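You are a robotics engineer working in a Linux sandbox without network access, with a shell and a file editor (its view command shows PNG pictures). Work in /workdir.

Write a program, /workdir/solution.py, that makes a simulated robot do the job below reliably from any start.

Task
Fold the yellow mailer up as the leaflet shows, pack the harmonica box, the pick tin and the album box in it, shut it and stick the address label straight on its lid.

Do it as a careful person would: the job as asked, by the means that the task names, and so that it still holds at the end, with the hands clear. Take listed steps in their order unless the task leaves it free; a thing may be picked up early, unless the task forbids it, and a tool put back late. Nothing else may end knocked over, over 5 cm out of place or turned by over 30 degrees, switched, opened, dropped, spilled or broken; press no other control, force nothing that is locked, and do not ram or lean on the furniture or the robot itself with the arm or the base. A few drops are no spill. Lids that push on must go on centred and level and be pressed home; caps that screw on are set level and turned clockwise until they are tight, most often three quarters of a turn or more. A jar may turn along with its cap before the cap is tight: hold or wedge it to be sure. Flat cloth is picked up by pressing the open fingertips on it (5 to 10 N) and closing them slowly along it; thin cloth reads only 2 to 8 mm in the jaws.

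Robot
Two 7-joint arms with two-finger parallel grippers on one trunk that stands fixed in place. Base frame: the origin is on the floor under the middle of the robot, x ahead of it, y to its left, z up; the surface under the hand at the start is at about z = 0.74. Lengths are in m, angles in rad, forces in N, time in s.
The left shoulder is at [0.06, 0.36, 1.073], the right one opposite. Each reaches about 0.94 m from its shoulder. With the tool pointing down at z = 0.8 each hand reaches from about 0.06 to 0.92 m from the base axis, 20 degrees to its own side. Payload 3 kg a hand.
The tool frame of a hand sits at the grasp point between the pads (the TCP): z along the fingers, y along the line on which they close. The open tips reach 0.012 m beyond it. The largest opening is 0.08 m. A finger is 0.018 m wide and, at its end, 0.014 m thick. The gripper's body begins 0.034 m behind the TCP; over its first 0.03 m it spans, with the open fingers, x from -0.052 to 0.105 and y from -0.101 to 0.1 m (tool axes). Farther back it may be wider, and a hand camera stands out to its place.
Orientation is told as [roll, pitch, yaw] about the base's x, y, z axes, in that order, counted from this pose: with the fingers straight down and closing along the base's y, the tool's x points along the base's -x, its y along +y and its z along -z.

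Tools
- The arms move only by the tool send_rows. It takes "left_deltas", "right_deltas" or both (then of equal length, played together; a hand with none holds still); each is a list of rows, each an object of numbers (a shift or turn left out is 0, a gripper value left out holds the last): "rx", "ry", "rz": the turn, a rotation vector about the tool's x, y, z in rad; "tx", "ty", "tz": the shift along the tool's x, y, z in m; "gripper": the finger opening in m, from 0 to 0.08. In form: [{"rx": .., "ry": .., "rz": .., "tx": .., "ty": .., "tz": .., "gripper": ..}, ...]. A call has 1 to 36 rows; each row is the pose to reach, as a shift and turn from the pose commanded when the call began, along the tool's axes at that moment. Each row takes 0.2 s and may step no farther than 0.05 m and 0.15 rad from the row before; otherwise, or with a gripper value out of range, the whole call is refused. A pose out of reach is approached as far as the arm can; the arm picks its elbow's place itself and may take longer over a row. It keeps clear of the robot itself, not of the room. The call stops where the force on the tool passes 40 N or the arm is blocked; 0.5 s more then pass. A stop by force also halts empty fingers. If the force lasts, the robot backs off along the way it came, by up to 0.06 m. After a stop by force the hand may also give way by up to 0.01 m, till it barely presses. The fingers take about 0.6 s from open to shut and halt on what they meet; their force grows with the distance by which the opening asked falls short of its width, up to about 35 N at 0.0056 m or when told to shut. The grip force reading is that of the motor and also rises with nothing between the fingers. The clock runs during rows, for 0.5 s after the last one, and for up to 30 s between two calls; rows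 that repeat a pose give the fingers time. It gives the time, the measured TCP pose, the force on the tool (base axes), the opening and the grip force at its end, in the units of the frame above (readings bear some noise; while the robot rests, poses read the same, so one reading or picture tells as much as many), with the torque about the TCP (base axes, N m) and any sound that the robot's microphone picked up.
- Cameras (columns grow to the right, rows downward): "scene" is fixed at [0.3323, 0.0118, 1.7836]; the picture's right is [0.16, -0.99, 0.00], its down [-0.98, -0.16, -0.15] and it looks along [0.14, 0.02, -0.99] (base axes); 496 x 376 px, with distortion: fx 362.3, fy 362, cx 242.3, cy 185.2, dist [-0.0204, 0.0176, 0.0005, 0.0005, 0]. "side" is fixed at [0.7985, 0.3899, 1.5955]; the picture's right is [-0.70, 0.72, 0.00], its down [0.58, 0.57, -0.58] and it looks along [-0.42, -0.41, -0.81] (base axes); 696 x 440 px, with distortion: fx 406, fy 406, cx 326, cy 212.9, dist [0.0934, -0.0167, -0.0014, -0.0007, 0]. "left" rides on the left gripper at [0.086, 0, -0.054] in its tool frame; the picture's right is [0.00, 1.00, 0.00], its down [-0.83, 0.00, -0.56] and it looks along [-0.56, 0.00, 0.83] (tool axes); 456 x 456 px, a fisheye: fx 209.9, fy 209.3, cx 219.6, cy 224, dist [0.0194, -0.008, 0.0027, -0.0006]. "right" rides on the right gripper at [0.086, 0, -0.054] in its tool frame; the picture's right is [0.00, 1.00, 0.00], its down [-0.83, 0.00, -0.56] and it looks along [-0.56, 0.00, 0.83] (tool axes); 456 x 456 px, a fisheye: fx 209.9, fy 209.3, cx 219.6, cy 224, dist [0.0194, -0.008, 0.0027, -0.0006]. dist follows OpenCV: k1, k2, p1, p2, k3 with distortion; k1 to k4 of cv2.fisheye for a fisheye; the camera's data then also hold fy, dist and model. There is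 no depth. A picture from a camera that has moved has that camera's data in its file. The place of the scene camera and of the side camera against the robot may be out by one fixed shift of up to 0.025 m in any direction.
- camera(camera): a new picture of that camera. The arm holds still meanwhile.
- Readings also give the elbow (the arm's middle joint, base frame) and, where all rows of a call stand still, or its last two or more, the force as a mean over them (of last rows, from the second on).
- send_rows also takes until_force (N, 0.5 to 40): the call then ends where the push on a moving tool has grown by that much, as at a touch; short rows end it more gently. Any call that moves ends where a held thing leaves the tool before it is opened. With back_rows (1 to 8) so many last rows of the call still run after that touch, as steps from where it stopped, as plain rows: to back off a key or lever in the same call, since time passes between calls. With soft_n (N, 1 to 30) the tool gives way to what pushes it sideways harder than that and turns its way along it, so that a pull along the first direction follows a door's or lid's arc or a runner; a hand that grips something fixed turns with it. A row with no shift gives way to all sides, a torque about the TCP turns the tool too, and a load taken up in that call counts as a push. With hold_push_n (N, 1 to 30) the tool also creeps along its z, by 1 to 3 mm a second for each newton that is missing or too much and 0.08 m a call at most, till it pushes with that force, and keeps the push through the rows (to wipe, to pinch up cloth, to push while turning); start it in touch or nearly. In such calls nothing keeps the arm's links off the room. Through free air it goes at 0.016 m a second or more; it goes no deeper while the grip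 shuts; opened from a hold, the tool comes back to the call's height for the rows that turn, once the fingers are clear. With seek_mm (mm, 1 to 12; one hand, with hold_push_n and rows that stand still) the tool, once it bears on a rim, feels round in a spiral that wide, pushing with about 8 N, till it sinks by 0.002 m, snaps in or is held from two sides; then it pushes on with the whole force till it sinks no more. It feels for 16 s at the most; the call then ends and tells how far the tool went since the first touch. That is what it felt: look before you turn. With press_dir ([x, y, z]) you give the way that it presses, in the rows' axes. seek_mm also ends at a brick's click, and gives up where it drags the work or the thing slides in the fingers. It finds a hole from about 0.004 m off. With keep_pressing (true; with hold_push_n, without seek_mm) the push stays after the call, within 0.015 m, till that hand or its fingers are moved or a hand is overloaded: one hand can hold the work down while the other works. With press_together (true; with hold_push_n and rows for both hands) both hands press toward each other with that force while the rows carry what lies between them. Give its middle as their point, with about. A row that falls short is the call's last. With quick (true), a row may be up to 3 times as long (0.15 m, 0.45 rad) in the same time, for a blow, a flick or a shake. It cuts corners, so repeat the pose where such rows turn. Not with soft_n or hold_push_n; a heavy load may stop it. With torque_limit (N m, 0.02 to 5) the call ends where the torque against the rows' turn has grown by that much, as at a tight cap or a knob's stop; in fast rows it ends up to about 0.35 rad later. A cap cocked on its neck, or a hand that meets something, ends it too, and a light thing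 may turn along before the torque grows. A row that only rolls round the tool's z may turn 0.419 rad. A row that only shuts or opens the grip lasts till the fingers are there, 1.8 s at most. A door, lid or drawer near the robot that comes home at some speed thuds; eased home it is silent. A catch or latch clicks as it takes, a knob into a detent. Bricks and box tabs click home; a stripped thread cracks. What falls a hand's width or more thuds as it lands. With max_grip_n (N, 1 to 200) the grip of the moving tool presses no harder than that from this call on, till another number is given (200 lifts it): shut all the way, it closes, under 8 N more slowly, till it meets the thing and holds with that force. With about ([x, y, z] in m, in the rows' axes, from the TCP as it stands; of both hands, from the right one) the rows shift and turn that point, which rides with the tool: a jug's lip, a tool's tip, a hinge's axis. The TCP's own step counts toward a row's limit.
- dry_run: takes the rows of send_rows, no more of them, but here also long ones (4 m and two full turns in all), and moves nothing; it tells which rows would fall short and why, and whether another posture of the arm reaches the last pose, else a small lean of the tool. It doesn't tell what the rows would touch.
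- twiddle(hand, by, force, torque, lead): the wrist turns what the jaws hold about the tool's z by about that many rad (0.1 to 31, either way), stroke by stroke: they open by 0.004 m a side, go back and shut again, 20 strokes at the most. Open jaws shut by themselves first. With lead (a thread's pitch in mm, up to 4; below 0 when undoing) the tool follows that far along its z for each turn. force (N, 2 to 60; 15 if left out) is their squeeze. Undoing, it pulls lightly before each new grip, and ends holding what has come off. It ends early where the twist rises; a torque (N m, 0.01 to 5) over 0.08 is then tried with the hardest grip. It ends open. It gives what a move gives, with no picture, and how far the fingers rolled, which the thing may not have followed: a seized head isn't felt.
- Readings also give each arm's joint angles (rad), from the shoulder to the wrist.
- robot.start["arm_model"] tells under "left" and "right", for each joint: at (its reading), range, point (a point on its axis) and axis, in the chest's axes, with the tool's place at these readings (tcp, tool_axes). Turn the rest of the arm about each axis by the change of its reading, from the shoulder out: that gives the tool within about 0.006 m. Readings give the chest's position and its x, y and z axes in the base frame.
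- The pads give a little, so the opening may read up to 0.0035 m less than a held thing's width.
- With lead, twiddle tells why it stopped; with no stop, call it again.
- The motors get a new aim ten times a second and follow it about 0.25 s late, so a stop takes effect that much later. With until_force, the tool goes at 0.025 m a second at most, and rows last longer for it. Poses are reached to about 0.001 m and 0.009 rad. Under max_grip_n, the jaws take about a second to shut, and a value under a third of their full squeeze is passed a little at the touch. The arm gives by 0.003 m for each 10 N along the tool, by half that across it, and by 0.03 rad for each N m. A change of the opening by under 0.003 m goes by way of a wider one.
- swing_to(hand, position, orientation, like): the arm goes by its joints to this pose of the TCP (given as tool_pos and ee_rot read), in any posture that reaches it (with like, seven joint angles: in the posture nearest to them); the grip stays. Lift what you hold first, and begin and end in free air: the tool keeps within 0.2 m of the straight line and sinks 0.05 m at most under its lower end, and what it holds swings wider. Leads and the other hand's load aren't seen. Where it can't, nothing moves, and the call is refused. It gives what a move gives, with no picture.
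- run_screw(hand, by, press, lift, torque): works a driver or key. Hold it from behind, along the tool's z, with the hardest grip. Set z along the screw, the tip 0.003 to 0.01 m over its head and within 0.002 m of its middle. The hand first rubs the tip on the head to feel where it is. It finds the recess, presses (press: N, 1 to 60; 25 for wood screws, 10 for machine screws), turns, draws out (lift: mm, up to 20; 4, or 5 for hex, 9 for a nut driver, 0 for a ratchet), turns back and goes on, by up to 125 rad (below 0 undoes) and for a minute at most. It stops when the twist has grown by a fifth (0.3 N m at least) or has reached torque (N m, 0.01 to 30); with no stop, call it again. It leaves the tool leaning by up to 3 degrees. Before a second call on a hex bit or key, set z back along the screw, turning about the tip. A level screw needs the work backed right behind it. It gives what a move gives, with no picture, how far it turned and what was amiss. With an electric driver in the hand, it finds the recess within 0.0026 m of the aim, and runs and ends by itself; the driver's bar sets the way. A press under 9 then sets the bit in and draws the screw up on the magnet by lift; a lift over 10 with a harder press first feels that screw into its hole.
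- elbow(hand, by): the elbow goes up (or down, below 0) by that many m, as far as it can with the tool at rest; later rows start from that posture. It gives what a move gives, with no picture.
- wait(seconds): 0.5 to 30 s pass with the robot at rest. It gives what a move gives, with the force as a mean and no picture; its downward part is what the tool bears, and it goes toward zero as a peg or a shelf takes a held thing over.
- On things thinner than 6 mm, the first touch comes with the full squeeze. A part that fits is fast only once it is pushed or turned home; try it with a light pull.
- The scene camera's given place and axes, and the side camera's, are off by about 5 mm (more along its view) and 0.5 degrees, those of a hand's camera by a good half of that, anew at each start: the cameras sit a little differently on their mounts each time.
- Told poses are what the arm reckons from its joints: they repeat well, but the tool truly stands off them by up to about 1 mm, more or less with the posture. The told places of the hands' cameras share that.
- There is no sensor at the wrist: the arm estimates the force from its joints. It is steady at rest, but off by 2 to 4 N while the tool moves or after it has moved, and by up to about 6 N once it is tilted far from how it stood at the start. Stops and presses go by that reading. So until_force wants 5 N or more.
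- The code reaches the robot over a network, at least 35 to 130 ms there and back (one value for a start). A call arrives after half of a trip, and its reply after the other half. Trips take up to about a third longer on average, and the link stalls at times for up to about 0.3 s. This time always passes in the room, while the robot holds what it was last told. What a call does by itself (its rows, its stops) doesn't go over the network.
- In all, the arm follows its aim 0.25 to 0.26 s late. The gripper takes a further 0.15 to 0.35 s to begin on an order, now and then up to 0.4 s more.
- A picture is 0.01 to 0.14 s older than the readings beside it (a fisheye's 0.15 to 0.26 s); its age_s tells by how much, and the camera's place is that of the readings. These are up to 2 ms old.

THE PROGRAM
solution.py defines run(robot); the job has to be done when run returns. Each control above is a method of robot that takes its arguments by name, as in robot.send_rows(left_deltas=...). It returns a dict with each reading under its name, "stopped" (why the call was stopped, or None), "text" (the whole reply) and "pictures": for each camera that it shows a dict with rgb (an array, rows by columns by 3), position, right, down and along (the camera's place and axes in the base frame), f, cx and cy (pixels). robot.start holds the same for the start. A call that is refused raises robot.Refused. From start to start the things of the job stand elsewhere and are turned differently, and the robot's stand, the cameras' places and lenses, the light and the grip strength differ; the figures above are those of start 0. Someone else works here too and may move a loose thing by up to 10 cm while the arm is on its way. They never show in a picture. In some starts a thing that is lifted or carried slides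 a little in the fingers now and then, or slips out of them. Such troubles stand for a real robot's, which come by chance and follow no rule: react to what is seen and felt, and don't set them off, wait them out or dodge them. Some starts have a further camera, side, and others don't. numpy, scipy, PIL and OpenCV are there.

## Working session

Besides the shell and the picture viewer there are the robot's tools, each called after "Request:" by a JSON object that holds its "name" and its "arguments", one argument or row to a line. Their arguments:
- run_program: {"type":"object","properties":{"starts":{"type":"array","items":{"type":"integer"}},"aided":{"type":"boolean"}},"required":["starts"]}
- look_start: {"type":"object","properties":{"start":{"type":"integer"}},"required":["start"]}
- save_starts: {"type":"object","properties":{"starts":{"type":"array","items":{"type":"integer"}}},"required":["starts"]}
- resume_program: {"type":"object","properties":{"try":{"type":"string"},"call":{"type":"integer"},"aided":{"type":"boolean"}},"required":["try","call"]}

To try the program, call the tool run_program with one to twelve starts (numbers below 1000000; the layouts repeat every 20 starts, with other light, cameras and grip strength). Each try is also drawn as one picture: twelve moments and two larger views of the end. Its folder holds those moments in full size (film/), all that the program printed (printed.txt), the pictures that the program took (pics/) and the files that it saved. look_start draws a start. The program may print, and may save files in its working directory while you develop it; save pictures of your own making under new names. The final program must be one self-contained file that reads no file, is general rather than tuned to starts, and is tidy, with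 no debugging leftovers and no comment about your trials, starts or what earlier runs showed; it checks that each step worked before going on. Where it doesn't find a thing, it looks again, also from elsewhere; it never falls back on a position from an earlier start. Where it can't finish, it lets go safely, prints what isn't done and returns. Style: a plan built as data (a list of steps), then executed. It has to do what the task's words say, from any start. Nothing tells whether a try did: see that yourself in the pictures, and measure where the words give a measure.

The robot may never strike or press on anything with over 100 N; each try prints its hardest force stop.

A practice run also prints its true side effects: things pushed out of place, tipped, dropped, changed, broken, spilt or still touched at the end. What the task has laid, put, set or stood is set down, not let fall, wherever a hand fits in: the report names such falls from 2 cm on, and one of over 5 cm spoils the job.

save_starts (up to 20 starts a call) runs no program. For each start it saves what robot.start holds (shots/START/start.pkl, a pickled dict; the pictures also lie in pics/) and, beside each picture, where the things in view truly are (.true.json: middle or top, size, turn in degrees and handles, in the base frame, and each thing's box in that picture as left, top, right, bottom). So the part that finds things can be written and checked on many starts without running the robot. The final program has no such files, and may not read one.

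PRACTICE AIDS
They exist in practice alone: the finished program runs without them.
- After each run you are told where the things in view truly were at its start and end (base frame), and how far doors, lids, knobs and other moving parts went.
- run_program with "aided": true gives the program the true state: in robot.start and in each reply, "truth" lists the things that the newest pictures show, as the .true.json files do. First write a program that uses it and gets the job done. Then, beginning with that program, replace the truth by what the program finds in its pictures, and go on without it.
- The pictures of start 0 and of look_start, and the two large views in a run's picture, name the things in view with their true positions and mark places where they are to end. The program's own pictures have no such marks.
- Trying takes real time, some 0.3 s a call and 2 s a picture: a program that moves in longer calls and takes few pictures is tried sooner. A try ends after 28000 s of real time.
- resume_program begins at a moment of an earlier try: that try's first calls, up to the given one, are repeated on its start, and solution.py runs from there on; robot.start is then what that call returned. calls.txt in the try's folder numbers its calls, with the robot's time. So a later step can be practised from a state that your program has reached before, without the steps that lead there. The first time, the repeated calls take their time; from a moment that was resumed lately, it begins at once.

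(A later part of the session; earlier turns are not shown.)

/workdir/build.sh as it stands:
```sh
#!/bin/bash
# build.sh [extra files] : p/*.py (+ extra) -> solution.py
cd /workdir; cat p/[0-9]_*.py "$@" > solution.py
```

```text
truly, at the end (base frame, m): yellow mailer middle [0.474, -0.038, 0.741], turned -179.0 degrees; harmonica box middle [0.474, -0.042, 0.769], turned 0.0 degrees; yellow mailer inside top [0.474, -0.042, 0.743], turned -179.0 degrees; pick tin middle [0.448, -0.038, 0.751], turned 91.0 degrees; album box middle [0.498, -0.038, 0.751], turned 91.0 degrees; address label middle [0.453, -0.033, 0.812], turned -179.0 degrees; yellow mailer right wall top middle [0.388, -0.039, 0.813], turned to 89.5 degrees (shut 90.0, open 0.0); yellow mailer lid middle [0.474, -0.041, 0.81], turned to 93.3 degrees (shut 90.0, open 0.0); yellow mailer front wall middle [0.473, 0.018, 0.777], turned to 90.2 degrees (shut 90.0, open 0.0); yellow mailer tuck flap middle [0.473, 0.015, 0.776], turned to 86.1 degrees (shut 90.0, open 0.0); yellow mailer right front ear middle [0.388, -0.008, 0.776], turned to 89.5 degrees (shut 90.0, open 0.0); yellow mailer right lid wing middle [0.4, -0.043, 0.784], turned to 97.0 degrees (shut 90.0, open 0.0); yellow mailer left wall top middle [0.559, -0.037, 0.813], turned to 87.0 degrees (shut 90.0, open 0.0); yellow mailer right inner wall middle [0.392, -0.039, 0.778], turned to 89.9 degrees (shut 90.0, open 0.0); yellow mailer right outer wall middle [0.385, -0.039, 0.777], turned to 89.6 degrees (shut 90.0, open 0.0); yellow mailer back wall middle [0.474, -0.095, 0.777], turned to 89.1 degrees (shut 90.0, open 0.0)
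truly, parts that move: yellow mailer left lid wing turns from 90 (shut) to 0 (open) degrees: 0 at the start, 0 to 165.4 on the way, 96.4 at the end; yellow mailer lid turns from 90 (shut) to 0 (open) degrees: -0 at the start, -87.7 to 93.8 on the way, 93.3 at the end; yellow mailer left back ear turns from 90 (shut) to 0 (open) degrees: 0 at the start, -6.9 to 145.2 on the way, 89.5 at the end; yellow mailer tuck flap turns from 90 (shut) to 0 (open) degrees: -0 at the start, -1 to 113.1 on the way, 86.1 at the end; yellow mailer back wall turns from 90 (shut) to 0 (open) degrees: -0 at the start, -0 to 139.6 on the way, 89.1 at the end; yellow mailer right lid wing turns from 90 (shut) to 0 (open) degrees: 0 at the start, 0 to 166.1 on the way, 97 at the end; yellow mailer left outer wall turns from 90 (shut) to 0 (open) degrees: -0 at the start, -0 to 90.4 on the way, 89.6 at the end; yellow mailer left wall top turns from 90 (shut) to 0 (open) degrees: 0 at the start, 0 to 88.6 on the way, 87 at the end
The mailer is folded, packed, shut and labelled.

start 714: the program ran to its end; ended at 1241 s after 528 calls; force stops 0; side effects: none; picture: runs/047_start714/film.png
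truly, at the start (base frame, m): yellow mailer middle [0.559, 0.024, 0.742], turned 20.0 degrees; harmonica box middle [0.431, -0.228, 0.75], turned -3.0 degrees; yellow mailer inside top [0.558, 0.028, 0.743], turned 20.0 degrees; pick tin middle [0.764, -0.146, 0.748], turned -1.0 degrees; album box middle [0.612, -0.251, 0.748], turned 49.0 degrees; address label middle [0.699, 0.291, 0.815], turned -79.0 degrees; yellow mailer left front ear middle [0.485, -0.098, 0.742], turned to -0.0 degrees (shut 90.0, open 0.0); yellow mailer lid middle [0.498, 0.196, 0.742], turned to -0.0 degrees (shut 90.0, open 0.0); yellow mailer right lid wing middle [0.595, 0.23, 0.742], turned to -0.0 degrees (shut 90.0, open 0.0); yellow mailer back wall middle [0.528, 0.111, 0.742], turned to -0.0 degrees (shut 90.0, open 0.0); yellow mailer right back ear middle [0.632, 0.146, 0.742], turned to -0.0 degrees (shut 90.0, open 0.0); yellow mailer tuck flap middle [0.469, 0.278, 0.741], turned to 0.0 degrees (shut 90.0, open 0.0); yellow mailer left lid wing middle [0.401, 0.161, 0.742], turned to -0.0 degrees (shut 90.0, open 0.0); label feeder middle [0.738, 0.299, 0.777], turned -79.0 degrees; yellow mailer front wall middle [0.59, -0.062, 0.742], turned to -0.0 degrees (shut 90.0, open 0.0); yellow mailer left back ear middle [0.425, 0.073, 0.742], turned to -0.0 degrees (shut 90.0, open 0.0)
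truly, at the end (base frame, m): yellow mailer middle [0.473, -0.036, 0.741], turned -179.0 degrees; harmonica box middle [0.471, -0.04, 0.769], turned 0.0 degrees; yellow mailer inside top [0.473, -0.04, 0.743], turned -179.0 degrees; pick tin middle [0.447, -0.038, 0.751], turned -89.0 degrees; album box middle [0.497, -0.037, 0.751], turned -89.0 degrees; address label middle [0.451, -0.033, 0.812], turned -179.0 degrees; yellow mailer right wall top middle [0.388, -0.038, 0.813], turned to 88.7 degrees (shut 90.0, open 0.0); yellow mailer lid middle [0.473, -0.04, 0.81], turned to 93.6 degrees (shut 90.0, open 0.0); yellow mailer front wall middle [0.472, 0.02, 0.777], turned to 90.2 degrees (shut 90.0, open 0.0); yellow mailer tuck flap middle [0.472, 0.016, 0.776], turned to 85.8 degrees (shut 90.0, open 0.0); yellow mailer right front ear middle [0.387, -0.007, 0.776], turned to 89.5 degrees (shut 90.0, open 0.0); yellow mailer left wall top middle [0.558, -0.035, 0.813], turned to 87.4 degrees (shut 90.0, open 0.0); yellow mailer right lid wing middle [0.399, -0.042, 0.784], turned to 96.8 degrees (shut 90.0, open 0.0); yellow mailer right inner wall middle [0.392, -0.038, 0.778], turned to 90.7 degrees (shut 90.0, open 0.0); yellow mailer right outer wall middle [0.384, -0.038, 0.777], turned to 89.6 degrees (shut 90.0, open 0.0); yellow mailer back wall middle [0.474, -0.094, 0.777], turned to 88.8 degrees (shut 90.0, open 0.0)
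truly, parts that move: yellow mailer left front ear turns from 90 (shut) to 0 (open) degrees: -0 at the start, -55.5 to 159.7 on the way, 89.5 at the end; yellow mailer lid turns from 90 (shut) to 0 (open) degrees: -0 at the start, -88.5 to 93.9 on the way, 93.6 at the end; yellow mailer right lid wing turns from 90 (shut) to 0 (open) degrees: -0 at the start, -0 to 165.8 on the way, 96.8 at the end; yellow mailer back wall turns from 90 (shut) to 0 (open) degrees: -0 at the start, -0 to 139.5 on the way, 88.8 at the end; yellow mailer right back ear turns from 90 (shut) to 0 (open) degrees: -0 at the start, -6.7 to 142.3 on the way, 89.5 at the end; yellow mailer tuck flap turns from 90 (shut) to 0 (open) degrees: 0 at the start, -1.2 to 112.1 on the way, 85.8 at the end; yellow mailer left lid wing turns from 90 (shut) to 0 (open) degrees: -0 at the start, -0 to 166.6 on the way, 96.8 at the end; yellow mailer front wall turns from 90 (shut) to 0 (open) degrees: -0 at the start, -0 to 155.7 on the way, 90.2 at the end
The mailer is folded, packed, shut and labelled.

start 717: the program ran to its end; ended at 1365 s after 583 calls; force stops 1, the hardest at 40 N; side effects: none; picture: runs/047_start717/film.png
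truly, at the start (base frame, m): yellow mailer middle [0.448, 0.053, 0.741], turned -112.0 degrees; harmonica box middle [0.428, -0.271, 0.75], turned -15.0 degrees; yellow mailer inside top [0.452, 0.052, 0.743], turned -112.0 degrees; pick tin middle [0.285, -0.248, 0.748], turned 53.0 degrees; album box middle [0.563, -0.213, 0.748], turned 16.0 degrees; address label middle [0.601, 0.265, 0.815], turned -59.0 degrees; yellow mailer left back ear middle [0.574, 0.121, 0.741], turned to 0.0 degrees (shut 90.0, open 0.0); yellow mailer left outer wall middle [0.495, 0.168, 0.741], turned to -0.0 degrees (shut 90.0, open 0.0); yellow mailer left wall top middle [0.51, 0.204, 0.741], turned to 0.0 degrees (shut 90.0, open 0.0); yellow mailer back wall middle [0.534, 0.019, 0.741], turned to -0.0 degrees (shut 90.0, open 0.0); yellow mailer left lid wing middle [0.656, 0.081, 0.741], turned to 0.0 degrees (shut 90.0, open 0.0); label feeder middle [0.634, 0.285, 0.777], turned -59.0 degrees; yellow mailer left inner wall middle [0.524, 0.24, 0.741], turned to 0.0 degrees (shut 90.0, open 0.0); yellow mailer lid middle [0.618, -0.015, 0.741], turned to -0.0 degrees (shut 90.0, open 0.0); yellow mailer left front ear middle [0.406, 0.189, 0.741], turned to -0.0 degrees (shut 90.0, open 0.0); yellow mailer front wall middle [0.364, 0.088, 0.741], turned to 0.0 degrees (shut 90.0, open 0.0)
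truly, at the end (base frame, m): yellow mailer middle [0.442, -0.078, 0.741], turned -179.0 degrees; harmonica box middle [0.442, -0.082, 0.769], turned 1.0 degrees; yellow mailer inside top [0.442, -0.082, 0.743], turned -179.0 degrees; pick tin middle [0.415, -0.08, 0.751], turned -90.0 degrees; album box middle [0.466, -0.078, 0.751], turned 92.0 degrees; address label middle [0.419, -0.077, 0.812], turned -179.0 degrees; yellow mailer right wall top middle [0.357, -0.079, 0.813], turned to 89.7 degrees (shut 90.0, open 0.0); yellow mailer lid middle [0.442, -0.08, 0.81], turned to 93.1 degrees (shut 90.0, open 0.0); yellow mailer front wall middle [0.441, -0.021, 0.777], turned to 90.2 degrees (shut 90.0, open 0.0); yellow mailer tuck flap middle [0.441, -0.025, 0.776], turned to 86.4 degrees (shut 90.0, open 0.0); yellow mailer right front ear middle [0.357, -0.048, 0.776], turned to 89.5 degrees (shut 90.0, open 0.0); yellow mailer left wall top middle [0.527, -0.076, 0.813], turned to 86.6 degrees (shut 90.0, open 0.0); yellow mailer right lid wing middle [0.368, -0.083, 0.784], turned to 96.0 degrees (shut 90.0, open 0.0); yellow mailer right inner wall middle [0.361, -0.079, 0.778], turned to 89.8 degrees (shut 90.0, open 0.0); yellow mailer right outer wall middle [0.354, -0.079, 0.777], turned to 89.6 degrees (shut 90.0, open 0.0); yellow mailer back wall middle [0.443, -0.135, 0.777], turned to 89.3 degrees (shut 90.0, open 0.0)
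truly, parts that move: yellow mailer left back ear turns from 90 (shut) to 0 (open) degrees: 0 at the start, -8.6 to 146.7 on the way, 89.5 at the end; yellow mailer left outer wall turns from 90 (shut) to 0 (open) degrees: -0 at the start, -0 to 90.4 on the way, 89.6 at the end; yellow mailer left wall top turns from 90 (shut) to 0 (open) degrees: 0 at the start, -0.1 to 88.2 on the way, 86.6 at the end; yellow mailer back wall turns from 90 (shut) to 0 (open) degrees: -0 at the start, -0 to 140.4 on the way, 89.3 at the end; yellow mailer left lid wing turns from 90 (shut) to 0 (open) degrees: 0 at the start, 0 to 166.5 on the way, 96.8 at the end; yellow mailer left inner wall turns from 90 (shut) to 0 (open) degrees: 0 at the start, -0.1 to 120.9 on the way, 92.8 at the end; yellow mailer lid turns from 90 (shut) to 0 (open) degrees: -0 at the start, -88.6 to 93.5 on the way, 93.1 at the end; yellow mailer left front ear turns from 90 (shut) to 0 (open) degrees: -0 at the start, -50.5 to 158.5 on the way, 89.5 at the end
The mailer is folded, packed, shut and labelled.

start 716: the program ran to its end; ended at 1182 s after 497 calls; force stops 0; side effects: none; picture: runs/047_start716/film.png
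truly, at the start (base frame, m): yellow mailer middle [0.414, 0.011, 0.741], turned -85.0 degrees; harmonica box middle [0.434, -0.235, 0.752], turned 177.0 degrees; yellow mailer inside top [0.418, 0.012, 0.743], turned -85.0 degrees; pick tin middle [0.651, -0.257, 0.748], turned -10.0 degrees; album box middle [0.572, -0.18, 0.748], turned -75.0 degrees; address label middle [0.672, 0.337, 0.815], turned -64.0 degrees; yellow mailer left lid wing middle [0.587, 0.129, 0.741], turned to 0.0 degrees (shut 90.0, open 0.0); yellow mailer left back ear middle [0.495, 0.128, 0.741], turned to 0.0 degrees (shut 90.0, open 0.0); yellow mailer left wall top middle [0.401, 0.174, 0.741], turned to 0.0 degrees (shut 90.0, open 0.0); yellow mailer left inner wall middle [0.398, 0.212, 0.741], turned to 0.0 degrees (shut 90.0, open 0.0); yellow mailer left outer wall middle [0.404, 0.135, 0.741], turned to -0.0 degrees (shut 90.0, open 0.0); yellow mailer lid middle [0.596, 0.026, 0.741], turned to -0.0 degrees (shut 90.0, open 0.0); yellow mailer back wall middle [0.506, 0.019, 0.741], turned to -0.0 degrees (shut 90.0, open 0.0); label feeder middle [0.707, 0.354, 0.777], turned -64.0 degrees; yellow mailer tuck flap middle [0.682, 0.033, 0.741], turned to -0.0 degrees (shut 90.0, open 0.0); yellow mailer left front ear middle [0.315, 0.114, 0.741], turned to -0.0 degrees (shut 90.0, open 0.0)
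truly, at the end (base frame, m): yellow mailer middle [0.471, -0.035, 0.741], turned -180.0 degrees; harmonica box middle [0.472, -0.039, 0.769], turned 179.0 degrees; yellow mailer inside top [0.471, -0.039, 0.743], turned -180.0 degrees; pick tin middle [0.446, -0.037, 0.751], turned -90.0 degrees; album box middle [0.497, -0.034, 0.751], turned -90.0 degrees; address label middle [0.449, -0.031, 0.812], turned -180.0 degrees; yellow mailer right wall top middle [0.386, -0.035, 0.813], turned to 89.3 degrees (shut 90.0, open 0.0); yellow mailer lid middle [0.471, -0.037, 0.81], turned to 93.5 degrees (shut 90.0, open 0.0); yellow mailer front wall middle [0.471, 0.022, 0.777], turned to 90.1 degrees (shut 90.0, open 0.0); yellow mailer tuck flap middle [0.471, 0.018, 0.776], turned to 85.9 degrees (shut 90.0, open 0.0); yellow mailer right front ear middle [0.386, -0.003, 0.776], turned to 89.5 degrees (shut 90.0, open 0.0); yellow mailer right lid wing middle [0.397, -0.039, 0.784], turned to 95.7 degrees (shut 90.0, open 0.0); yellow mailer left wall top middle [0.557, -0.034, 0.813], turned to 87.7 degrees (shut 90.0, open 0.0); yellow mailer right inner wall middle [0.39, -0.035, 0.778], turned to 90.1 degrees (shut 90.0, open 0.0); yellow mailer right outer wall middle [0.383, -0.035, 0.777], turned to 89.6 degrees (shut 90.0, open 0.0); yellow mailer back wall middle [0.471, -0.092, 0.777], turned to 88.9 degrees (shut 90.0, open 0.0)
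truly, parts that move: yellow mailer left lid wing turns from 90 (shut) to 0 (open) degrees: 0 at the start, 0 to 165.4 on the way, 97 at the end; yellow mailer left back ear turns from 90 (shut) to 0 (open) degrees: 0 at the start, -7.5 to 142.7 on the way, 89.5 at the end; yellow mailer left wall top turns from 90 (shut) to 0 (open) degrees: 0 at the start, 0 to 89.3 on the way, 87.7 at the end; yellow mailer left inner wall turns from 90 (shut) to 0 (open) degrees: 0 at the start, 0 to 122.3 on the way, 91.7 at the end; yellow mailer left outer wall turns from 90 (shut) to 0 (open) degrees: -0 at the start, -0 to 90.4 on the way, 89.6 at the end; yellow mailer lid turns from 90 (shut) to 0 (open) degrees: -0 at the start, -87.7 to 94.2 on the way, 93.5 at the end; yellow mailer back wall turns from 90 (shut) to 0 (open) degrees: -0 at the start, -0 to 139.8 on the way, 88.9 at the end; yellow mailer tuck flap turns from 90 (shut) to 0 (open) degrees: -0 at the start, -1.3 to 110.2 on the way, 85.9 at the end
The mailer is folded, packed, shut and labelled.

start 712: the program ran to its end; ended at 1334 s after 564 calls; force stops 2, the hardest at 42 N; side effects: none; picture: runs/047_start712/film.png
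truly, at the start (base frame, m): yellow mailer middle [0.378, 0.045, 0.741], turned -81.0 degrees; harmonica box middle [0.28, -0.198, 0.75], turned 88.0 degrees; yellow mailer inside top [0.382, 0.046, 0.743], turned -81.0 degrees; pick tin middle [0.373, -0.245, 0.748], turned -75.0 degrees; album box middle [0.607, -0.138, 0.748], turned 108.0 degrees; address label middle [0.604, 0.349, 0.815], turned -102.0 degrees; yellow mailer right inner wall middle [0.409, -0.153, 0.741], turned to 0.0 degrees (shut 90.0, open 0.0); yellow mailer right wall top middle [0.403, -0.115, 0.741], turned to 0.0 degrees (shut 90.0, open 0.0); label feeder middle [0.642, 0.341, 0.777], turned -102.0 degrees; yellow mailer left lid wing middle [0.542, 0.176, 0.741], turned to 0.0 degrees (shut 90.0, open 0.0); yellow mailer right back ear middle [0.484, -0.049, 0.741], turned to 0.0 degrees (shut 90.0, open 0.0); yellow mailer left back ear middle [0.45, 0.168, 0.741], turned to 0.0 degrees (shut 90.0, open 0.0); yellow mailer right outer wall middle [0.397, -0.077, 0.741], turned to -0.0 degrees (shut 90.0, open 0.0); yellow mailer right lid wing middle [0.574, -0.028, 0.741], turned to 0.0 degrees (shut 90.0, open 0.0); yellow mailer left wall top middle [0.353, 0.206, 0.741], turned to 0.0 degrees (shut 90.0, open 0.0); yellow mailer left inner wall middle [0.347, 0.244, 0.741], turned to 0.0 degrees (shut 90.0, open 0.0)
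truly, at the end (base frame, m): yellow mailer middle [0.471, -0.036, 0.741], turned 179.0 degrees; harmonica box middle [0.45, -0.04, 0.769], turned -8.0 degrees; yellow mailer inside top [0.471, -0.04, 0.743], turned 179.0 degrees; pick tin middle [0.449, -0.033, 0.751], turned 88.0 degrees; album box middle [0.52, -0.034, 0.751], turned 90.0 degrees; address label middle [0.45, -0.033, 0.812], turned 179.0 degrees; yellow mailer right wall top middle [0.386, -0.035, 0.813], turned to 88.4 degrees (shut 90.0, open 0.0); yellow mailer lid middle [0.471, -0.039, 0.81], turned to 93.3 degrees (shut 90.0, open 0.0); yellow mailer front wall middle [0.472, 0.02, 0.777], turned to 91.1 degrees (shut 90.0, open 0.0); yellow mailer tuck flap middle [0.472, 0.017, 0.776], turned to 86.2 degrees (shut 90.0, open 0.0); yellow mailer right front ear middle [0.386, -0.004, 0.775], turned to 89.5 degrees (shut 90.0, open 0.0); yellow mailer right lid wing middle [0.394, -0.039, 0.784], turned to 89.2 degrees (shut 90.0, open 0.0); yellow mailer left wall top middle [0.556, -0.037, 0.813], turned to 86.8 degrees (shut 90.0, open 0.0); yellow mailer right inner wall middle [0.39, -0.035, 0.778], turned to 91.1 degrees (shut 90.0, open 0.0); yellow mailer right outer wall middle [0.382, -0.035, 0.777], turned to 89.6 degrees (shut 90.0, open 0.0); yellow mailer back wall middle [0.47, -0.093, 0.777], turned to 89.1 degrees (shut 90.0, open 0.0)
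truly, parts that move: yellow mailer right inner wall turns from 90 (shut) to 0 (open) degrees: 0 at the start, 0 to 106.1 on the way, 91.1 at the end; yellow mailer right wall top turns from 90 (shut) to 0 (open) degrees: 0 at the start, -0.8 to 90.3 on the way, 88.4 at the end; yellow mailer left lid wing turns from 90 (shut) to 0 (open) degrees: 0 at the start, 0 to 164.8 on the way, 95.9 at the end; yellow mailer right back ear turns from 90 (shut) to 0 (open) degrees: 0 at the start, -6.9 to 145.7 on the way, 89.5 at the end; yellow mailer left back ear turns from 90 (shut) to 0 (open) degrees: 0 at the start, -6.9 to 142.6 on the way, 89.5 at the end; yellow mailer right outer wall turns from 90 (shut) to 0 (open) degrees: -0 at the start, -0.3 to 90.4 on the way, 89.6 at the end; yellow mailer right lid wing turns from 90 (shut) to 0 (open) degrees: 0 at the start, 0 to 167.7 on the way, 89.2 at the end; yellow mailer left wall top turns from 90 (shut) to 0 (open) degrees: 0 at the start, 0 to 88.6 on the way, 86.8 at the end
The mailer is folded, packed, shut and labelled.

start 707: the program ran to its end; ended at 1275 s after 538 calls; force stops 0; side effects: none; picture: runs/047_start707/film.png
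truly, at the start (base frame, m): yellow mailer middle [0.49, -0.028, 0.742], turned -89.0 degrees; harmonica box middle [0.5, -0.288, 0.752], turned -164.0 degrees; yellow mailer inside top [0.494, -0.028, 0.743], turned -89.0 degrees; pick tin middle [0.346, -0.234, 0.748], turned 135.0 degrees; album box middle [0.612, -0.252, 0.748], turned 78.0 degrees; address label middle [0.595, 0.294, 0.815], turned -113.0 degrees; yellow mailer left wall top middle [0.488, 0.134, 0.742], turned to -0.0 degrees (shut 90.0, open 0.0); yellow mailer left inner wall middle [0.487, 0.173, 0.742], turned to -0.0 degrees (shut 90.0, open 0.0); yellow mailer left outer wall middle [0.488, 0.096, 0.742], turned to -0.0 degrees (shut 90.0, open 0.0); yellow mailer left back ear middle [0.579, 0.083, 0.741], turned to 0.0 degrees (shut 90.0, open 0.0); label feeder middle [0.631, 0.279, 0.777], turned -113.0 degrees; yellow mailer left front ear middle [0.398, 0.08, 0.742], turned to -0.0 degrees (shut 90.0, open 0.0); yellow mailer left lid wing middle [0.671, 0.078, 0.741], turned to 0.0 degrees (shut 90.0, open 0.0); yellow mailer back wall middle [0.582, -0.027, 0.741], turned to 0.0 degrees (shut 90.0, open 0.0); yellow mailer front wall middle [0.398, -0.03, 0.742], turned to -0.0 degrees (shut 90.0, open 0.0); yellow mailer lid middle [0.672, -0.026, 0.741], turned to -0.0 degrees (shut 90.0, open 0.0)
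truly, at the end (base frame, m): yellow mailer middle [0.462, -0.063, 0.741], turned -179.0 degrees; harmonica box middle [0.462, -0.067, 0.769], turned -178.0 degrees; yellow mailer inside top [0.462, -0.067, 0.743], turned -179.0 degrees; pick tin middle [0.437, -0.064, 0.751], turned -89.0 degrees; album box middle [0.486, -0.062, 0.751], turned 92.0 degrees; address label middle [0.44, -0.059, 0.812], turned -178.0 degrees; yellow mailer right wall top middle [0.377, -0.065, 0.813], turned to 89.4 degrees (shut 90.0, open 0.0); yellow mailer lid middle [0.462, -0.065, 0.81], turned to 92.7 degrees (shut 90.0, open 0.0); yellow mailer front wall middle [0.461, -0.006, 0.777], turned to 90.3 degrees (shut 90.0, open 0.0); yellow mailer tuck flap middle [0.461, -0.01, 0.776], turned to 86.8 degrees (shut 90.0, open 0.0); yellow mailer right front ear middle [0.376, -0.034, 0.775], turned to 89.5 degrees (shut 90.0, open 0.0); yellow mailer left wall top middle [0.547, -0.061, 0.813], turned to 86.4 degrees (shut 90.0, open 0.0); yellow mailer right lid wing middle [0.388, -0.068, 0.784], turned to 97.3 degrees (shut 90.0, open 0.0); yellow mailer right inner wall middle [0.381, -0.065, 0.778], turned to 90.0 degrees (shut 90.0, open 0.0); yellow mailer right outer wall middle [0.373, -0.065, 0.777], turned to 89.6 degrees (shut 90.0, open 0.0); yellow mailer back wall middle [0.463, -0.119, 0.777], turned to 89.7 degrees (shut 90.0, open 0.0)
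truly, parts that move: yellow mailer left wall top turns from 90 (shut) to 0 (open) degrees: -0 at the start, -0 to 87.9 on the way, 86.4 at the end; yellow mailer left inner wall turns from 90 (shut) to 0 (open) degrees: -0 at the start, -0 to 122.1 on the way, 92.9 at the end; yellow mailer left outer wall turns from 90 (shut) to 0 (open) degrees: -0 at the start, -0 to 90.4 on the way, 89.6 at the end; yellow mailer left back ear turns from 90 (shut) to 0 (open) degrees: 0 at the start, -7.9 to 146.4 on the way, 89.5 at the end; yellow mailer left front ear turns from 90 (shut) to 0 (open) degrees: -0 at the start, -50.2 to 159.8 on the way, 89.5 at the end; yellow mailer left lid wing turns from 90 (shut) to 0 (open) degrees: 0 at the start, 0 to 165.4 on the way, 96.5 at the end; yellow mailer back wall turns from 90 (shut) to 0 (open) degrees: 0 at the start, 0 to 140 on the way, 89.7 at the end; yellow mailer front wall turns from 90 (shut) to 0 (open) degrees: -0 at the start, -0 to 154.2 on the way, 90.3 at the end
The mailer is folded, packed, shut and labelled.

start 709: the program ran to its end; ended at 1218 s after 493 calls; force stops 0; side effects: none; picture: runs/047_start709/film.png
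truly, at the start (base frame, m): yellow mailer middle [0.471, 0.091, 0.742], turned -97.0 degrees; harmonica box middle [0.318, -0.183, 0.75], turned 88.0 degrees; yellow mailer inside top [0.475, 0.09, 0.743], turned -97.0 degrees; pick tin middle [0.459, -0.188, 0.748], turned -125.0 degrees; album box middle [0.38, -0.203, 0.748], turned -91.0 degrees; address label middle [0.638, 0.314, 0.815], turned -70.0 degrees; label feeder middle [0.674, 0.327, 0.777], turned -70.0 degrees; yellow mailer left lid wing middle [0.665, 0.171, 0.742], turned to -0.0 degrees (shut 90.0, open 0.0); yellow mailer left back ear middle [0.575, 0.189, 0.742], turned to -0.0 degrees (shut 90.0, open 0.0); yellow mailer left wall top middle [0.492, 0.252, 0.742], turned to -0.0 degrees (shut 90.0, open 0.0); yellow mailer left outer wall middle [0.487, 0.214, 0.742], turned to 0.0 degrees (shut 90.0, open 0.0); yellow mailer left inner wall middle [0.496, 0.29, 0.742], turned to -0.0 degrees (shut 90.0, open 0.0); leaflet middle [0.891, 0.136, 0.873], turned -90.0 degrees; yellow mailer right inner wall middle [0.446, -0.109, 0.742], turned to -0.0 degrees (shut 90.0, open 0.0); yellow mailer lid middle [0.652, 0.068, 0.742], turned to -0.0 degrees (shut 90.0, open 0.0); yellow mailer back wall middle [0.563, 0.079, 0.742], turned to -0.0 degrees (shut 90.0, open 0.0)
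truly, at the end (base frame, m): yellow mailer middle [0.468, -0.038, 0.741], turned -180.0 degrees; harmonica box middle [0.468, -0.042, 0.769], turned 0.0 degrees; yellow mailer inside top [0.468, -0.042, 0.743], turned -180.0 degrees; pick tin middle [0.443, -0.038, 0.751], turned 90.0 degrees; album box middle [0.494, -0.038, 0.751], turned -90.0 degrees; address label middle [0.444, -0.035, 0.812], turned 179.0 degrees; yellow mailer right wall top middle [0.382, -0.039, 0.813], turned to 90.0 degrees (shut 90.0, open 0.0); yellow mailer lid middle [0.468, -0.04, 0.81], turned to 92.7 degrees (shut 90.0, open 0.0); yellow mailer front wall middle [0.467, 0.018, 0.777], turned to 90.1 degrees (shut 90.0, open 0.0); yellow mailer tuck flap middle [0.467, 0.015, 0.776], turned to 86.8 degrees (shut 90.0, open 0.0); yellow mailer right front ear middle [0.382, -0.007, 0.776], turned to 89.5 degrees (shut 90.0, open 0.0); yellow mailer right lid wing middle [0.393, -0.042, 0.784], turned to 96.2 degrees (shut 90.0, open 0.0); yellow mailer left wall top middle [0.553, -0.038, 0.813], turned to 87.3 degrees (shut 90.0, open 0.0); yellow mailer right inner wall middle [0.386, -0.039, 0.778], turned to 89.4 degrees (shut 90.0, open 0.0); yellow mailer right outer wall middle [0.379, -0.039, 0.777], turned to 89.6 degrees (shut 90.0, open 0.0); yellow mailer back wall middle [0.468, -0.095, 0.777], turned to 89.7 degrees (shut 90.0, open 0.0)
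truly, parts that move: yellow mailer left lid wing turns from 90 (shut) to 0 (open) degrees: -0 at the start, -0 to 166.3 on the way, 96.2 at the end; yellow mailer left back ear turns from 90 (shut) to 0 (open) degrees: -0 at the start, -8.7 to 145.6 on the way, 89.5 at the end; yellow mailer left wall top turns from 90 (shut) to 0 (open) degrees: -0 at the start, -0 to 89 on the way, 87.3 at the end; yellow mailer left outer wall turns from 90 (shut) to 0 (open) degrees: 0 at the start, 0 to 90.4 on the way, 89.6 at the end; yellow mailer left inner wall turns from 90 (shut) to 0 (open) degrees: -0 at the start, -0 to 122.2 on the way, 92 at the end; yellow mailer right inner wall turns from 90 (shut) to 0 (open) degrees: -0 at the start, -0 to 103.8 on the way, 89.4 at the end; yellow mailer lid turns from 90 (shut) to 0 (open) degrees: -0 at the start, -87.8 to 93.5 on the way, 92.7 at the end; yellow mailer back wall turns from 90 (shut) to 0 (open) degrees: -0 at the start, -0 to 140.4 on the way, 89.7 at the end
The mailer is folded, packed, shut and labelled.
```

```bash
cd /workdir && ./build.sh; for d in runs/047_*; do echo $d; grep -E '!!|limit' $d/log.txt | grep -v "The mailer is" | cut -c1-150; done
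```

```text
runs/047_start700
    353 pick_up:1400 F 2 1 stopped in row 3 (left hand): the force on the tool passed its limit at 40 N (the readings are from after the   
  !! 353 pack the pick tin: stopped in row 3 (left hand): the force on the tool passed its limit at 40 N (the readings are from after the stop); the c
    369 pick_up:1400 F 4 1 stopped in row 3 (left hand): the force on the tool passed its limit at 40 N (the readings are from after the   
  !! 369 pack the pick tin: stopped in row 3 (left hand): the force on the tool passed its limit at 40 N (the readings are from after the stop); the c
    385 pick_up:1400 F 1 0 stopped in row 3 (left hand): the force on the tool passed its limit at 42 N (the readings are from after the   
  !! 385 pack the pick tin: stopped in row 3 (left hand): the force on the tool passed its limit at 42 N (the readings are from after the stop); the c
    401 pick_up:1400 F 2 0 stopped in row 2 (left hand): the force on the tool passed its limit at 40 N (the readings are from after the   
  !! 401 pack the pick tin: stopped in row 2 (left hand): the force on the tool passed its limit at 40 N (the readings are from after the stop); the c
    416 pick_up:1400 F 1 2 stopped in row 3 (left hand): the force on the tool passed its limit at 40 N (the readings are from after the   
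  !! 416 pack the pick tin: stopped in row 3 (left hand): the force on the tool passed its limit at 40 N (the readings are from after the stop); the c
    432 pick_up:1400 F 1 3 stopped in row 3 (left hand): the force on the tool passed its limit at 43 N (the readings are from after the   
  !! 432 pack the pick tin: stopped in row 3 (left hand): the force on the tool passed its limit at 43 N (the readings are from after the stop); the c
    448 pick_up:1400 F 5 2 stopped in row 2 (left hand): the force on the tool passed its limit at 40 N (the readings are from after the   
  !! 448 pack the pick tin: stopped in row 2 (left hand): the force on the tool passed its limit at 40 N (the readings are from after the stop); the c
    463 pick_up:1400 F 1 1 stopped in row 2 (left hand): the force on the tool passed its limit at 40 N (the readings are from after the   
  !! 463 pack the pick tin: stopped in row 2 (left hand): the force on the tool passed its limit at 40 N (the readings are from after the stop); the c
  !! 472 Could not pack the pick tin: 8 tries to pack the pick tin failed
  !! 472 Not done: pack the pick tin; pack the album box; pack the harmonica box; raise the lid; shut the lid; lay the label on the lid; press the lab
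runs/047_start701
runs/047_start702
runs/047_start703
  !! 66 make room: stopped in row 4 (right hand): the held thing left the tool; the commanded pose is now the measured one
runs/047_start705
runs/047_start707
  !! 65 make room: the pick tin is not in the jaws
runs/047_start708
  !! 54 make room: stopped in row 10 (right hand): the held thing left the tool; the commanded pose is now the measured one
    257 roll_side:1230 F 5 2 stopped in row 16 (left hand): the force on the tool passed its limit at 40 N (the readings are from after the  
  !! 257 roll the left side wall: stopped in row 16 (left hand): the force on the tool passed its limit at 40 N (the readings are from after the stop)
  !! 392 pack the pick tin: stopped in row 14 (left hand): the held thing left the tool; the commanded pose is now the measured one
runs/047_start709
runs/047_start712
    99 raise_front_wall:995 F 2 2 stopped in row 6 (right hand): the force on the tool passed its limit at 40 N (the readings are from after the  
  !! 99 raise the front wall: stopped in row 6 (right hand): the force on the tool passed its limit at 40 N (the readings are from after the stop); th
  !! 385 pack the album box: stopped in row 10 (left hand): the held thing left the tool; the commanded pose is now the measured one
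    506 shut_lid:1311 F 2 2 stopped in row 22 (left hand): the force on the tool passed its limit at 42 N (the readings are from after the  
  !! 506 shut the lid: stopped in row 22 (left hand): the force on the tool passed its limit at 42 N (the readings are from after the stop); the comma
runs/047_start714
  !! 41 make room: stopped in row 2 (right hand): the held thing left the tool; the commanded pose is now the measured one
runs/047_start716
runs/047_start717
    100 raise_front_wall:996 F 0 2 stopped in row 3 (right hand): the force on the tool passed its limit at 40 N (the readings are from after the  
  !! 100 raise the front wall: stopped in row 3 (right hand): the force on the tool passed its limit at 40 N (the readings are from after the stop); t
  !! 374 pack the pick tin: stopped in row 14 (left hand): the held thing left the tool; the commanded pose is now the measured one
  !! 394 pack the pick tin: stopped in row 13 (left hand): the held thing left the tool; the commanded pose is now the measured one
```

```bash
cd /workdir && cat p/7_pack.py && cat p/4_room.py
```

```text
# ---------------------------------------------------------------- the things to pack

LOW = 45


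def grasp_pose(hand, frame, height, opening=None):
    """The jaws across an item that lies in this frame, whichever way round suits the wrist."""
    return min((frame((0, 0, height), down(azimuth), opening=opening) for azimuth in (0, 180)),
               key=lambda pose: abs(wrist_roll(hand, pose)))


def hand_for(frame, liked):
    """The liked hand if it reaches down to this spot, else the one that does better."""
    return min((liked, OTHER[liked]), key=lambda hand: max(abs(reach(hand, frame.origin) - 530), 240))


def holding(arms, hand, name):
    return abs(arms.pose(hand).opening - ITEMS[name].width + 1) < 4.5


def way_out(job, name, view):
    """How far an item has to go along its length for the fingers to fit between it and the others."""
    place, (length, width) = Frame.of(job.items[name]), ITEMS[name][:2]
    rims = [SHAPES[other].rims(find_item([view], other, job.table) or job.items[other])[0]
            for other in ITEMS.keys() - job.stowed - {name}]
    x, y, _ = place.local(np.vstack(rims + [np.empty((0, 3))])).T
    beside, in_line = x[np.abs(y) < width / 2 + 22], x[np.abs(y) < 18]
    tall = job.obstacles | ground([rectangle(-90, 90, -60, 190)] * len(job.latched), [job.box])

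    def trouble(shift):
        behind = -np.sign(shift) * (length / 2 + 14)
        start, goal = (Frame(*place.world((along, 0, 0))[:2], place.yaw) for along in (behind, shift))
        off_table = np.any(item_ground({name: vars(goal)}, 0) > job.table)
        return (off_table, np.any(np.abs(in_line - behind) < 12), np.any(np.abs(beside - shift) < 20),
                abs(shift) + (ground(HAND, [start]) & tall).sum())

    return min(np.r_[-100:0:10, 10:101:10], key=trouble) if np.any(np.abs(beside) < 11) else 0


def push_along(job, name, hand, shift):
    """Push an item along its length with the shut fingertips."""
    place = Frame.of(job.items[name])

    def behind(along, gap, height):
        spot = place.world((along - np.sign(shift) * (ITEMS[name].length / 2 + 9 + gap), 0, 0))
        return WORLD(spot + (0, 0, height), grasp_pose(hand, place, 0).axes, opening=0)

    job.arms.travel({hand: behind(0, 5, LOW)}, 20)
    job.arms.move({hand: behind(0, 5, 6)}, 5, until_force=12)
    job.items[name].update(zip("xy", place.world((shift, 0, 0))))
    job.arms.move({hand: [behind(shift, 0, 6), behind(shift, 5, 6), behind(shift, 5, LOW)]}, 6)


def pick_up(job, name, hand, depth):
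    """Look at an item from close above, push it free if need be, grip it so deep and lift it over its like."""
    arms, item = job.arms, ITEMS[name]
    job.stand_alone(hand, Frame.of(job.items[name]).origin)
    for _ in range(4):
        place = Frame.of(job.items[name])
        outward = within_reach(hand, place.origin, 320, 760) - place.origin[:2]
        arms.travel({hand: shifted(grasp_pose(hand, place, 85, 75), (*outward, 0))})
        arms.wait(0.5)
        view = job.view(hand)
        found = find_item([view], name, job.table)
        need(found, f"the {name} is not where it was")
        job.items[name] = found
        if Frame.of(found).near(place, 15, 15, period=180):
            shift = way_out(job, name, view)
            if not shift:
                break
            push_along(job, name, hand, shift)
    else:
        raise Setback(f"the {name} does not come to lie free")
    azimuth = np.degrees(np.arctan2(*arms.aim[hand].axes[1::-1, 0]))
    place = Frame(found["x"], found["y"], azimuth + wrap(found["yaw"] - azimuth, 180))
    arms.move({hand: place((0, 0, item.height + 14), down(0), opening=item.width + 14)}, 20, hold=1)
    arms.move({hand: place((0, 0, item.height - depth), down(0))}, 5, until_force=12)
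    arms.grip(hand, 0)
    need(holding(arms, hand, name), f"the {name} is not in the jaws")
    arms.move({hand: shifted(at_height(arms.aim[hand], LOW), (*(outward / 4), 0))}, 12)


def in_the_way(job):
    """The ground that the work needs, and the items that lie on it."""
    route = blank_route(job.box, job.stations["walls"]) if job.fold("front") < 45 else []
    taken = work_ground(job.stations) | ground(BLANK + NOTCHES, route, 15)
    core = cv2.erode(np.uint8(taken), np.ones((3, 3)))
    return taken, [name for name in reversed(ITEMS) if core[item_ground({name: job.items[name]}, 0)].sum() > 6]


def way_is_clear(job):
    for name in filter(job.has_left, ITEMS):
        need(job.find_again(name), f"the {name} is not to be seen")
    return not in_the_way(job)[1]


def clear_the_way(job):
    """Put aside each item that is in the way; to change hands, it is set down on the blank."""
    arms = job.arms
    taken, names = in_the_way(job)
    for name in names:
        item = ITEMS[name]
        others = {other: state for other, state in job.items.items() if other != name}
        spot = parking_place(name, job.table, taken, job.obstacles, others, job.stations["sides"])
        first = hand_for(Frame.of(job.items[name]), hand_for(spot, RIGHT))
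        last = hand_for(spot, first)
        for hand, goal, floor in [(first, job.box, 3)] * (first != last) + [(last, spot, 0)]:
            on_blank = (item_ground({name: job.items[name]}, 0) & ground(BLANK, [job.box])).sum() * CELL ** 2
            lifted = 3 * min(1, 2 * on_blank / (item.length * item.width))
            pick_up(job, name, hand, item.height - 4 - lifted)
            arms.travel({hand: grasp_pose(hand, goal, LOW)}, 25)
            need(holding(arms, hand, name), f"the {name} slipped out")
            arms.move({hand: at_height(arms.aim[hand], floor + 15)}, 10)
            arms.set_down(hand, floor + 5)
            arms.grip(hand, item.width + 14)
            job.items[name] = {"x": goal.x, "y": goal.y, "yaw": goal.yaw}
            arms.rise()


def hand_fits(job, name):
    """Whether the hand can come down on an item without meeting the mailer."""
    x, y, _ = job.box.local(Frame.of(job.items[name]).origin)
    return abs(x) > 205 or not -180 < y < 310


def draw_mailer_away(job, name):
    x, y, _ = job.box.local(Frame.of(job.items[name]).origin)
    shift = min((x - np.copysign(220, x), 0, 0), (0, y + 195, 0), (0, y - 325, 0), key=np.linalg.norm)
    carry_mailer(job, Frame(*job.box.world(shift)[:2], job.box.yaw))


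# Where each item goes: x, the hand camera's azimuth, the hand's tilt, the fingertips' height and the grip's depth.
BERTHS = {"pick tin": (25, -90, 0, 29.5, 6), "album box": (-25, -90, 0, 29.5, 6), "harmonica box": (0, 0, 13, 40, 8)}


def pack(job, name):
    """Bring an item in from the side, low over the table, and set it as deep as the hand fits."""
    arms = job.arms
    place = Frame.of(job.items[name])
    side = np.sign(job.box.local(place.origin)[0])
    hand = hand_for(place, RIGHT if side > 0 else LEFT)
    x, azimuth, tilt, height, depth = BERTHS[name]
    axes = rx(tilt) @ down(azimuth if hand == RIGHT else 180 - azimuth)

    def above(x, z):
        return job.box((x, 1 - (z - height) * np.tan(np.radians(tilt)), z), axes)

    pick_up(job, name, hand, depth)
    arms.travel({hand: job.box((side * 230, -15, LOW), axes)}, 25)
    need(holding(arms, hand, name), f"the {name} slipped out")
    arms.move({hand: [above(side * 170, 105), above(x, 105)]}, 20)
    need(holding(arms, hand, name), f"the {name} slipped out")
    job.stowed.add(name)
    arms.move({hand: above(x, height)}, 8)
    arms.grip(hand, ITEMS[name].width + 6)
    arms.move({hand: above(x, 120)}, 20)


def packed(job, name):
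    """Whether the item shows inside the mailer, after it was let into it or is nowhere else to be seen."""
    if name not in job.stowed and (not job.has_left(name) or job.find_again(name)):
        return False
    inside = ground([rectangle(-70, 70, -45, 45)], [job.box])
    if from_above(job.views, ITEMS[name].colour, 25)[inside].sum() < 8 and job.find_again(name):
        job.stowed.discard(name)
        return False
    return True


# ---------------------------------------------------------------- room to work

BLANK_MIDDLE = (0, 55, 0)
BLANK = [plate.corners for plate in MAILER.plates.values()]
NOTCHES = [rectangle(x - 22, x + 22, y - 22, y + 22) for x in (-155, 155) for y in (-80, 80)]
HAND = [rectangle(-35, 35, -112, 112), rectangle(-125, 125, -30, 30)]

# A station is a place of the mailer: where the arms like it, how far from there they still manage, its yaw,
# what must lie on the table, and the room that the mailer and the hands take up near the table.
Station = namedtuple("Station", "best limits yaw footing room")


def circle(x, y, radius):
    return np.transpose(cos_sin(np.arange(0, 360, 15))) * radius + (x, y)


STATIONS = {
    "walls": Station((460, 0), (430, 540, -150, 90), 180, rectangle(-100, 190, -150, 130),
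                     [circle(0, 55, 260), rectangle(-125, 125, -270, 330)]),
    "sides": Station((500, -30), (480, 560, -200, 90), -90, rectangle(-200, 200, -90, 90),
                     [circle(0, 0, 200), rectangle(-335, 335, -115, 140), rectangle(-375, 375, -50, 40),
                      rectangle(-40, 40, 0, 270)]),
    "lid": Station((470, -40), (430, 540, -200, 60), 180, rectangle(-110, 110, -90, 110),
                   [rectangle(-150, 150, -260, 270)]),
}


def clearance(mask):
    """A map of the distance to the nearest marked cell."""
    return cv2.distanceTransform(np.uint8(mask == 0), cv2.DIST_L2, 5).clip(0, 500) * CELL


def ground(outlines, frames, margin=0):
    """A map of the ground that outlines cover in any of the frames."""
    covered = np.zeros(MAP.shape[:2], np.uint8)
    for frame in frames:
        for outline in outlines:
            cells = (frame.world(np.c_[outline, np.zeros(len(outline))])[:, :2] - MAP_CORNER) / CELL
            cv2.fillPoly(covered, [np.round(cells[:, ::-1]).astype(np.int32)], 1)
    return clearance(covered) <= margin


def item_ground(items, margin):
    covers = [ground([SHAPES[name].plates[name].corners], [Frame.of(state)], margin) for name, state in items.items()]
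    return np.any(covers + [np.zeros(MAP.shape[:2])], 0)


def frames_between(start, goal, pivot=(0, 0, 0), count=8):
    return [start.toward(goal, part, pivot) for part in np.linspace(0, 1, count + 1)]


def find_obstacles(views, table, mailer, items, label):
    """A map of what stands on the table besides the mailer and the things to pack."""
    free = (from_above(views, "table", 0) > 0.15) | ground(BLANK, [Frame.of(mailer)], 12) | item_ground(items, 20)
    things = cv2.morphologyEx(cv2.erode(table, np.ones((7, 7))) * ~free, cv2.MORPH_OPEN, np.ones((7, 7)))
    return (things > 0) | ground([FEEDER, LABEL.plates["label"].corners], [Frame.of(label)], 5)


def place_station(station, table, obstacles):
    """The frame of a station that keeps clear of the obstacles and is easiest on the arms."""
    x, y = np.moveaxis(MAP, -1, 0)
    x0, x1, y0, y1 = station.limits
    effort = np.where((x >= x0) & (x <= x1) & (y >= y0) & (y <= y1), np.linalg.norm(MAP - station.best, axis=2), np.inf)
    crowding = np.clip(1 - clearance(obstacles) / 35, 0, 1) ** 2
    cost = (effort + 10 * correlate(crowding, stencil(station.room, station.yaw, 400))
            + 5 * correlate(1 - table, stencil([station.footing], station.yaw, 400)))
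    return Frame(*MAP[np.unravel_index(np.argmin(cost), cost.shape)], station.yaw)


def blank_route(start, goal):
    """The flat blank first slides to the station, where it has room to turn."""
    middle = goal.world(BLANK_MIDDLE) - start.axes @ BLANK_MIDDLE
    there = Frame(*middle[:2], start.yaw)
    return frames_between(start, there, count=4) + frames_between(there, goal, BLANK_MIDDLE, 24)[1:]


def work_ground(stations):
    """A map of the ground that the things to pack must keep off from the first station on."""
    walls, sides = stations["walls"], stations["sides"]
    return (ground(BLANK + [rectangle(-70, 70, -200, 0)], [walls], 15)
            | ground([rectangle(-238, 238, -58, 58), rectangle(-140, 140, -90, 90)], frames_between(walls, sides), 15)
            | ground([rectangle(-285, 285, -70, 135), rectangle(-195, 195, -175, 400)], [sides]))


def open_way(obstacles, point, margin):
    """A map of the spots from which a straight line to a point keeps clear of the obstacles."""
    cells = np.int32((np.linspace(MAP, point[:2], 16)[:-3] - MAP_CORNER) / CELL)
    return clearance(obstacles)[cells[..., 0], cells[..., 1]].min(0) > margin


def parking_place(name, table, taken, obstacles, others, station):
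    """A frame where an item can wait, best to the station's right and in the right hand's reach."""
    length, width = ITEMS[name][:2]
    body = [SHAPES[name].plates[name].corners]
    fingers = [rectangle(-14, 14, -width / 2 - 30, width / 2 + 30)]
    jaws = [rectangle(-14, 14, -52, 52)]
    occupied = item_ground(others, 6)
    barred = (cv2.erode(table, np.ones((7, 7))) == 0) | taken | occupied | ground(jaws, map(Frame.of, others.values()))
    effort = (np.linalg.norm(MAP - station.world((250, 0, 0))[:2], axis=2)
              + np.select([np.abs(reach(hand, MAP) - 525) < 235 for hand in (RIGHT, LEFT)], [0, 500], np.inf)
              + 1e4 * ~open_way(obstacles, station.world((-150, 0, 0)), length / 2 + 15))
    yaws = range(180, 360, 15)
    costs = [effort + 1e4 * sum(correlate(image, stencil(outlines, yaw, 140)) for image, outlines in
                                ((barred, body), (occupied, fingers), (obstacles, HAND))) for yaw in yaws]
    turn, row, column = np.unravel_index(np.argmin(costs), np.shape(costs))
    need(costs[turn][row, column] < 5e3, f"there is no room to put the {name} aside")
    return Frame(*MAP[row, column], yaws[turn])
```

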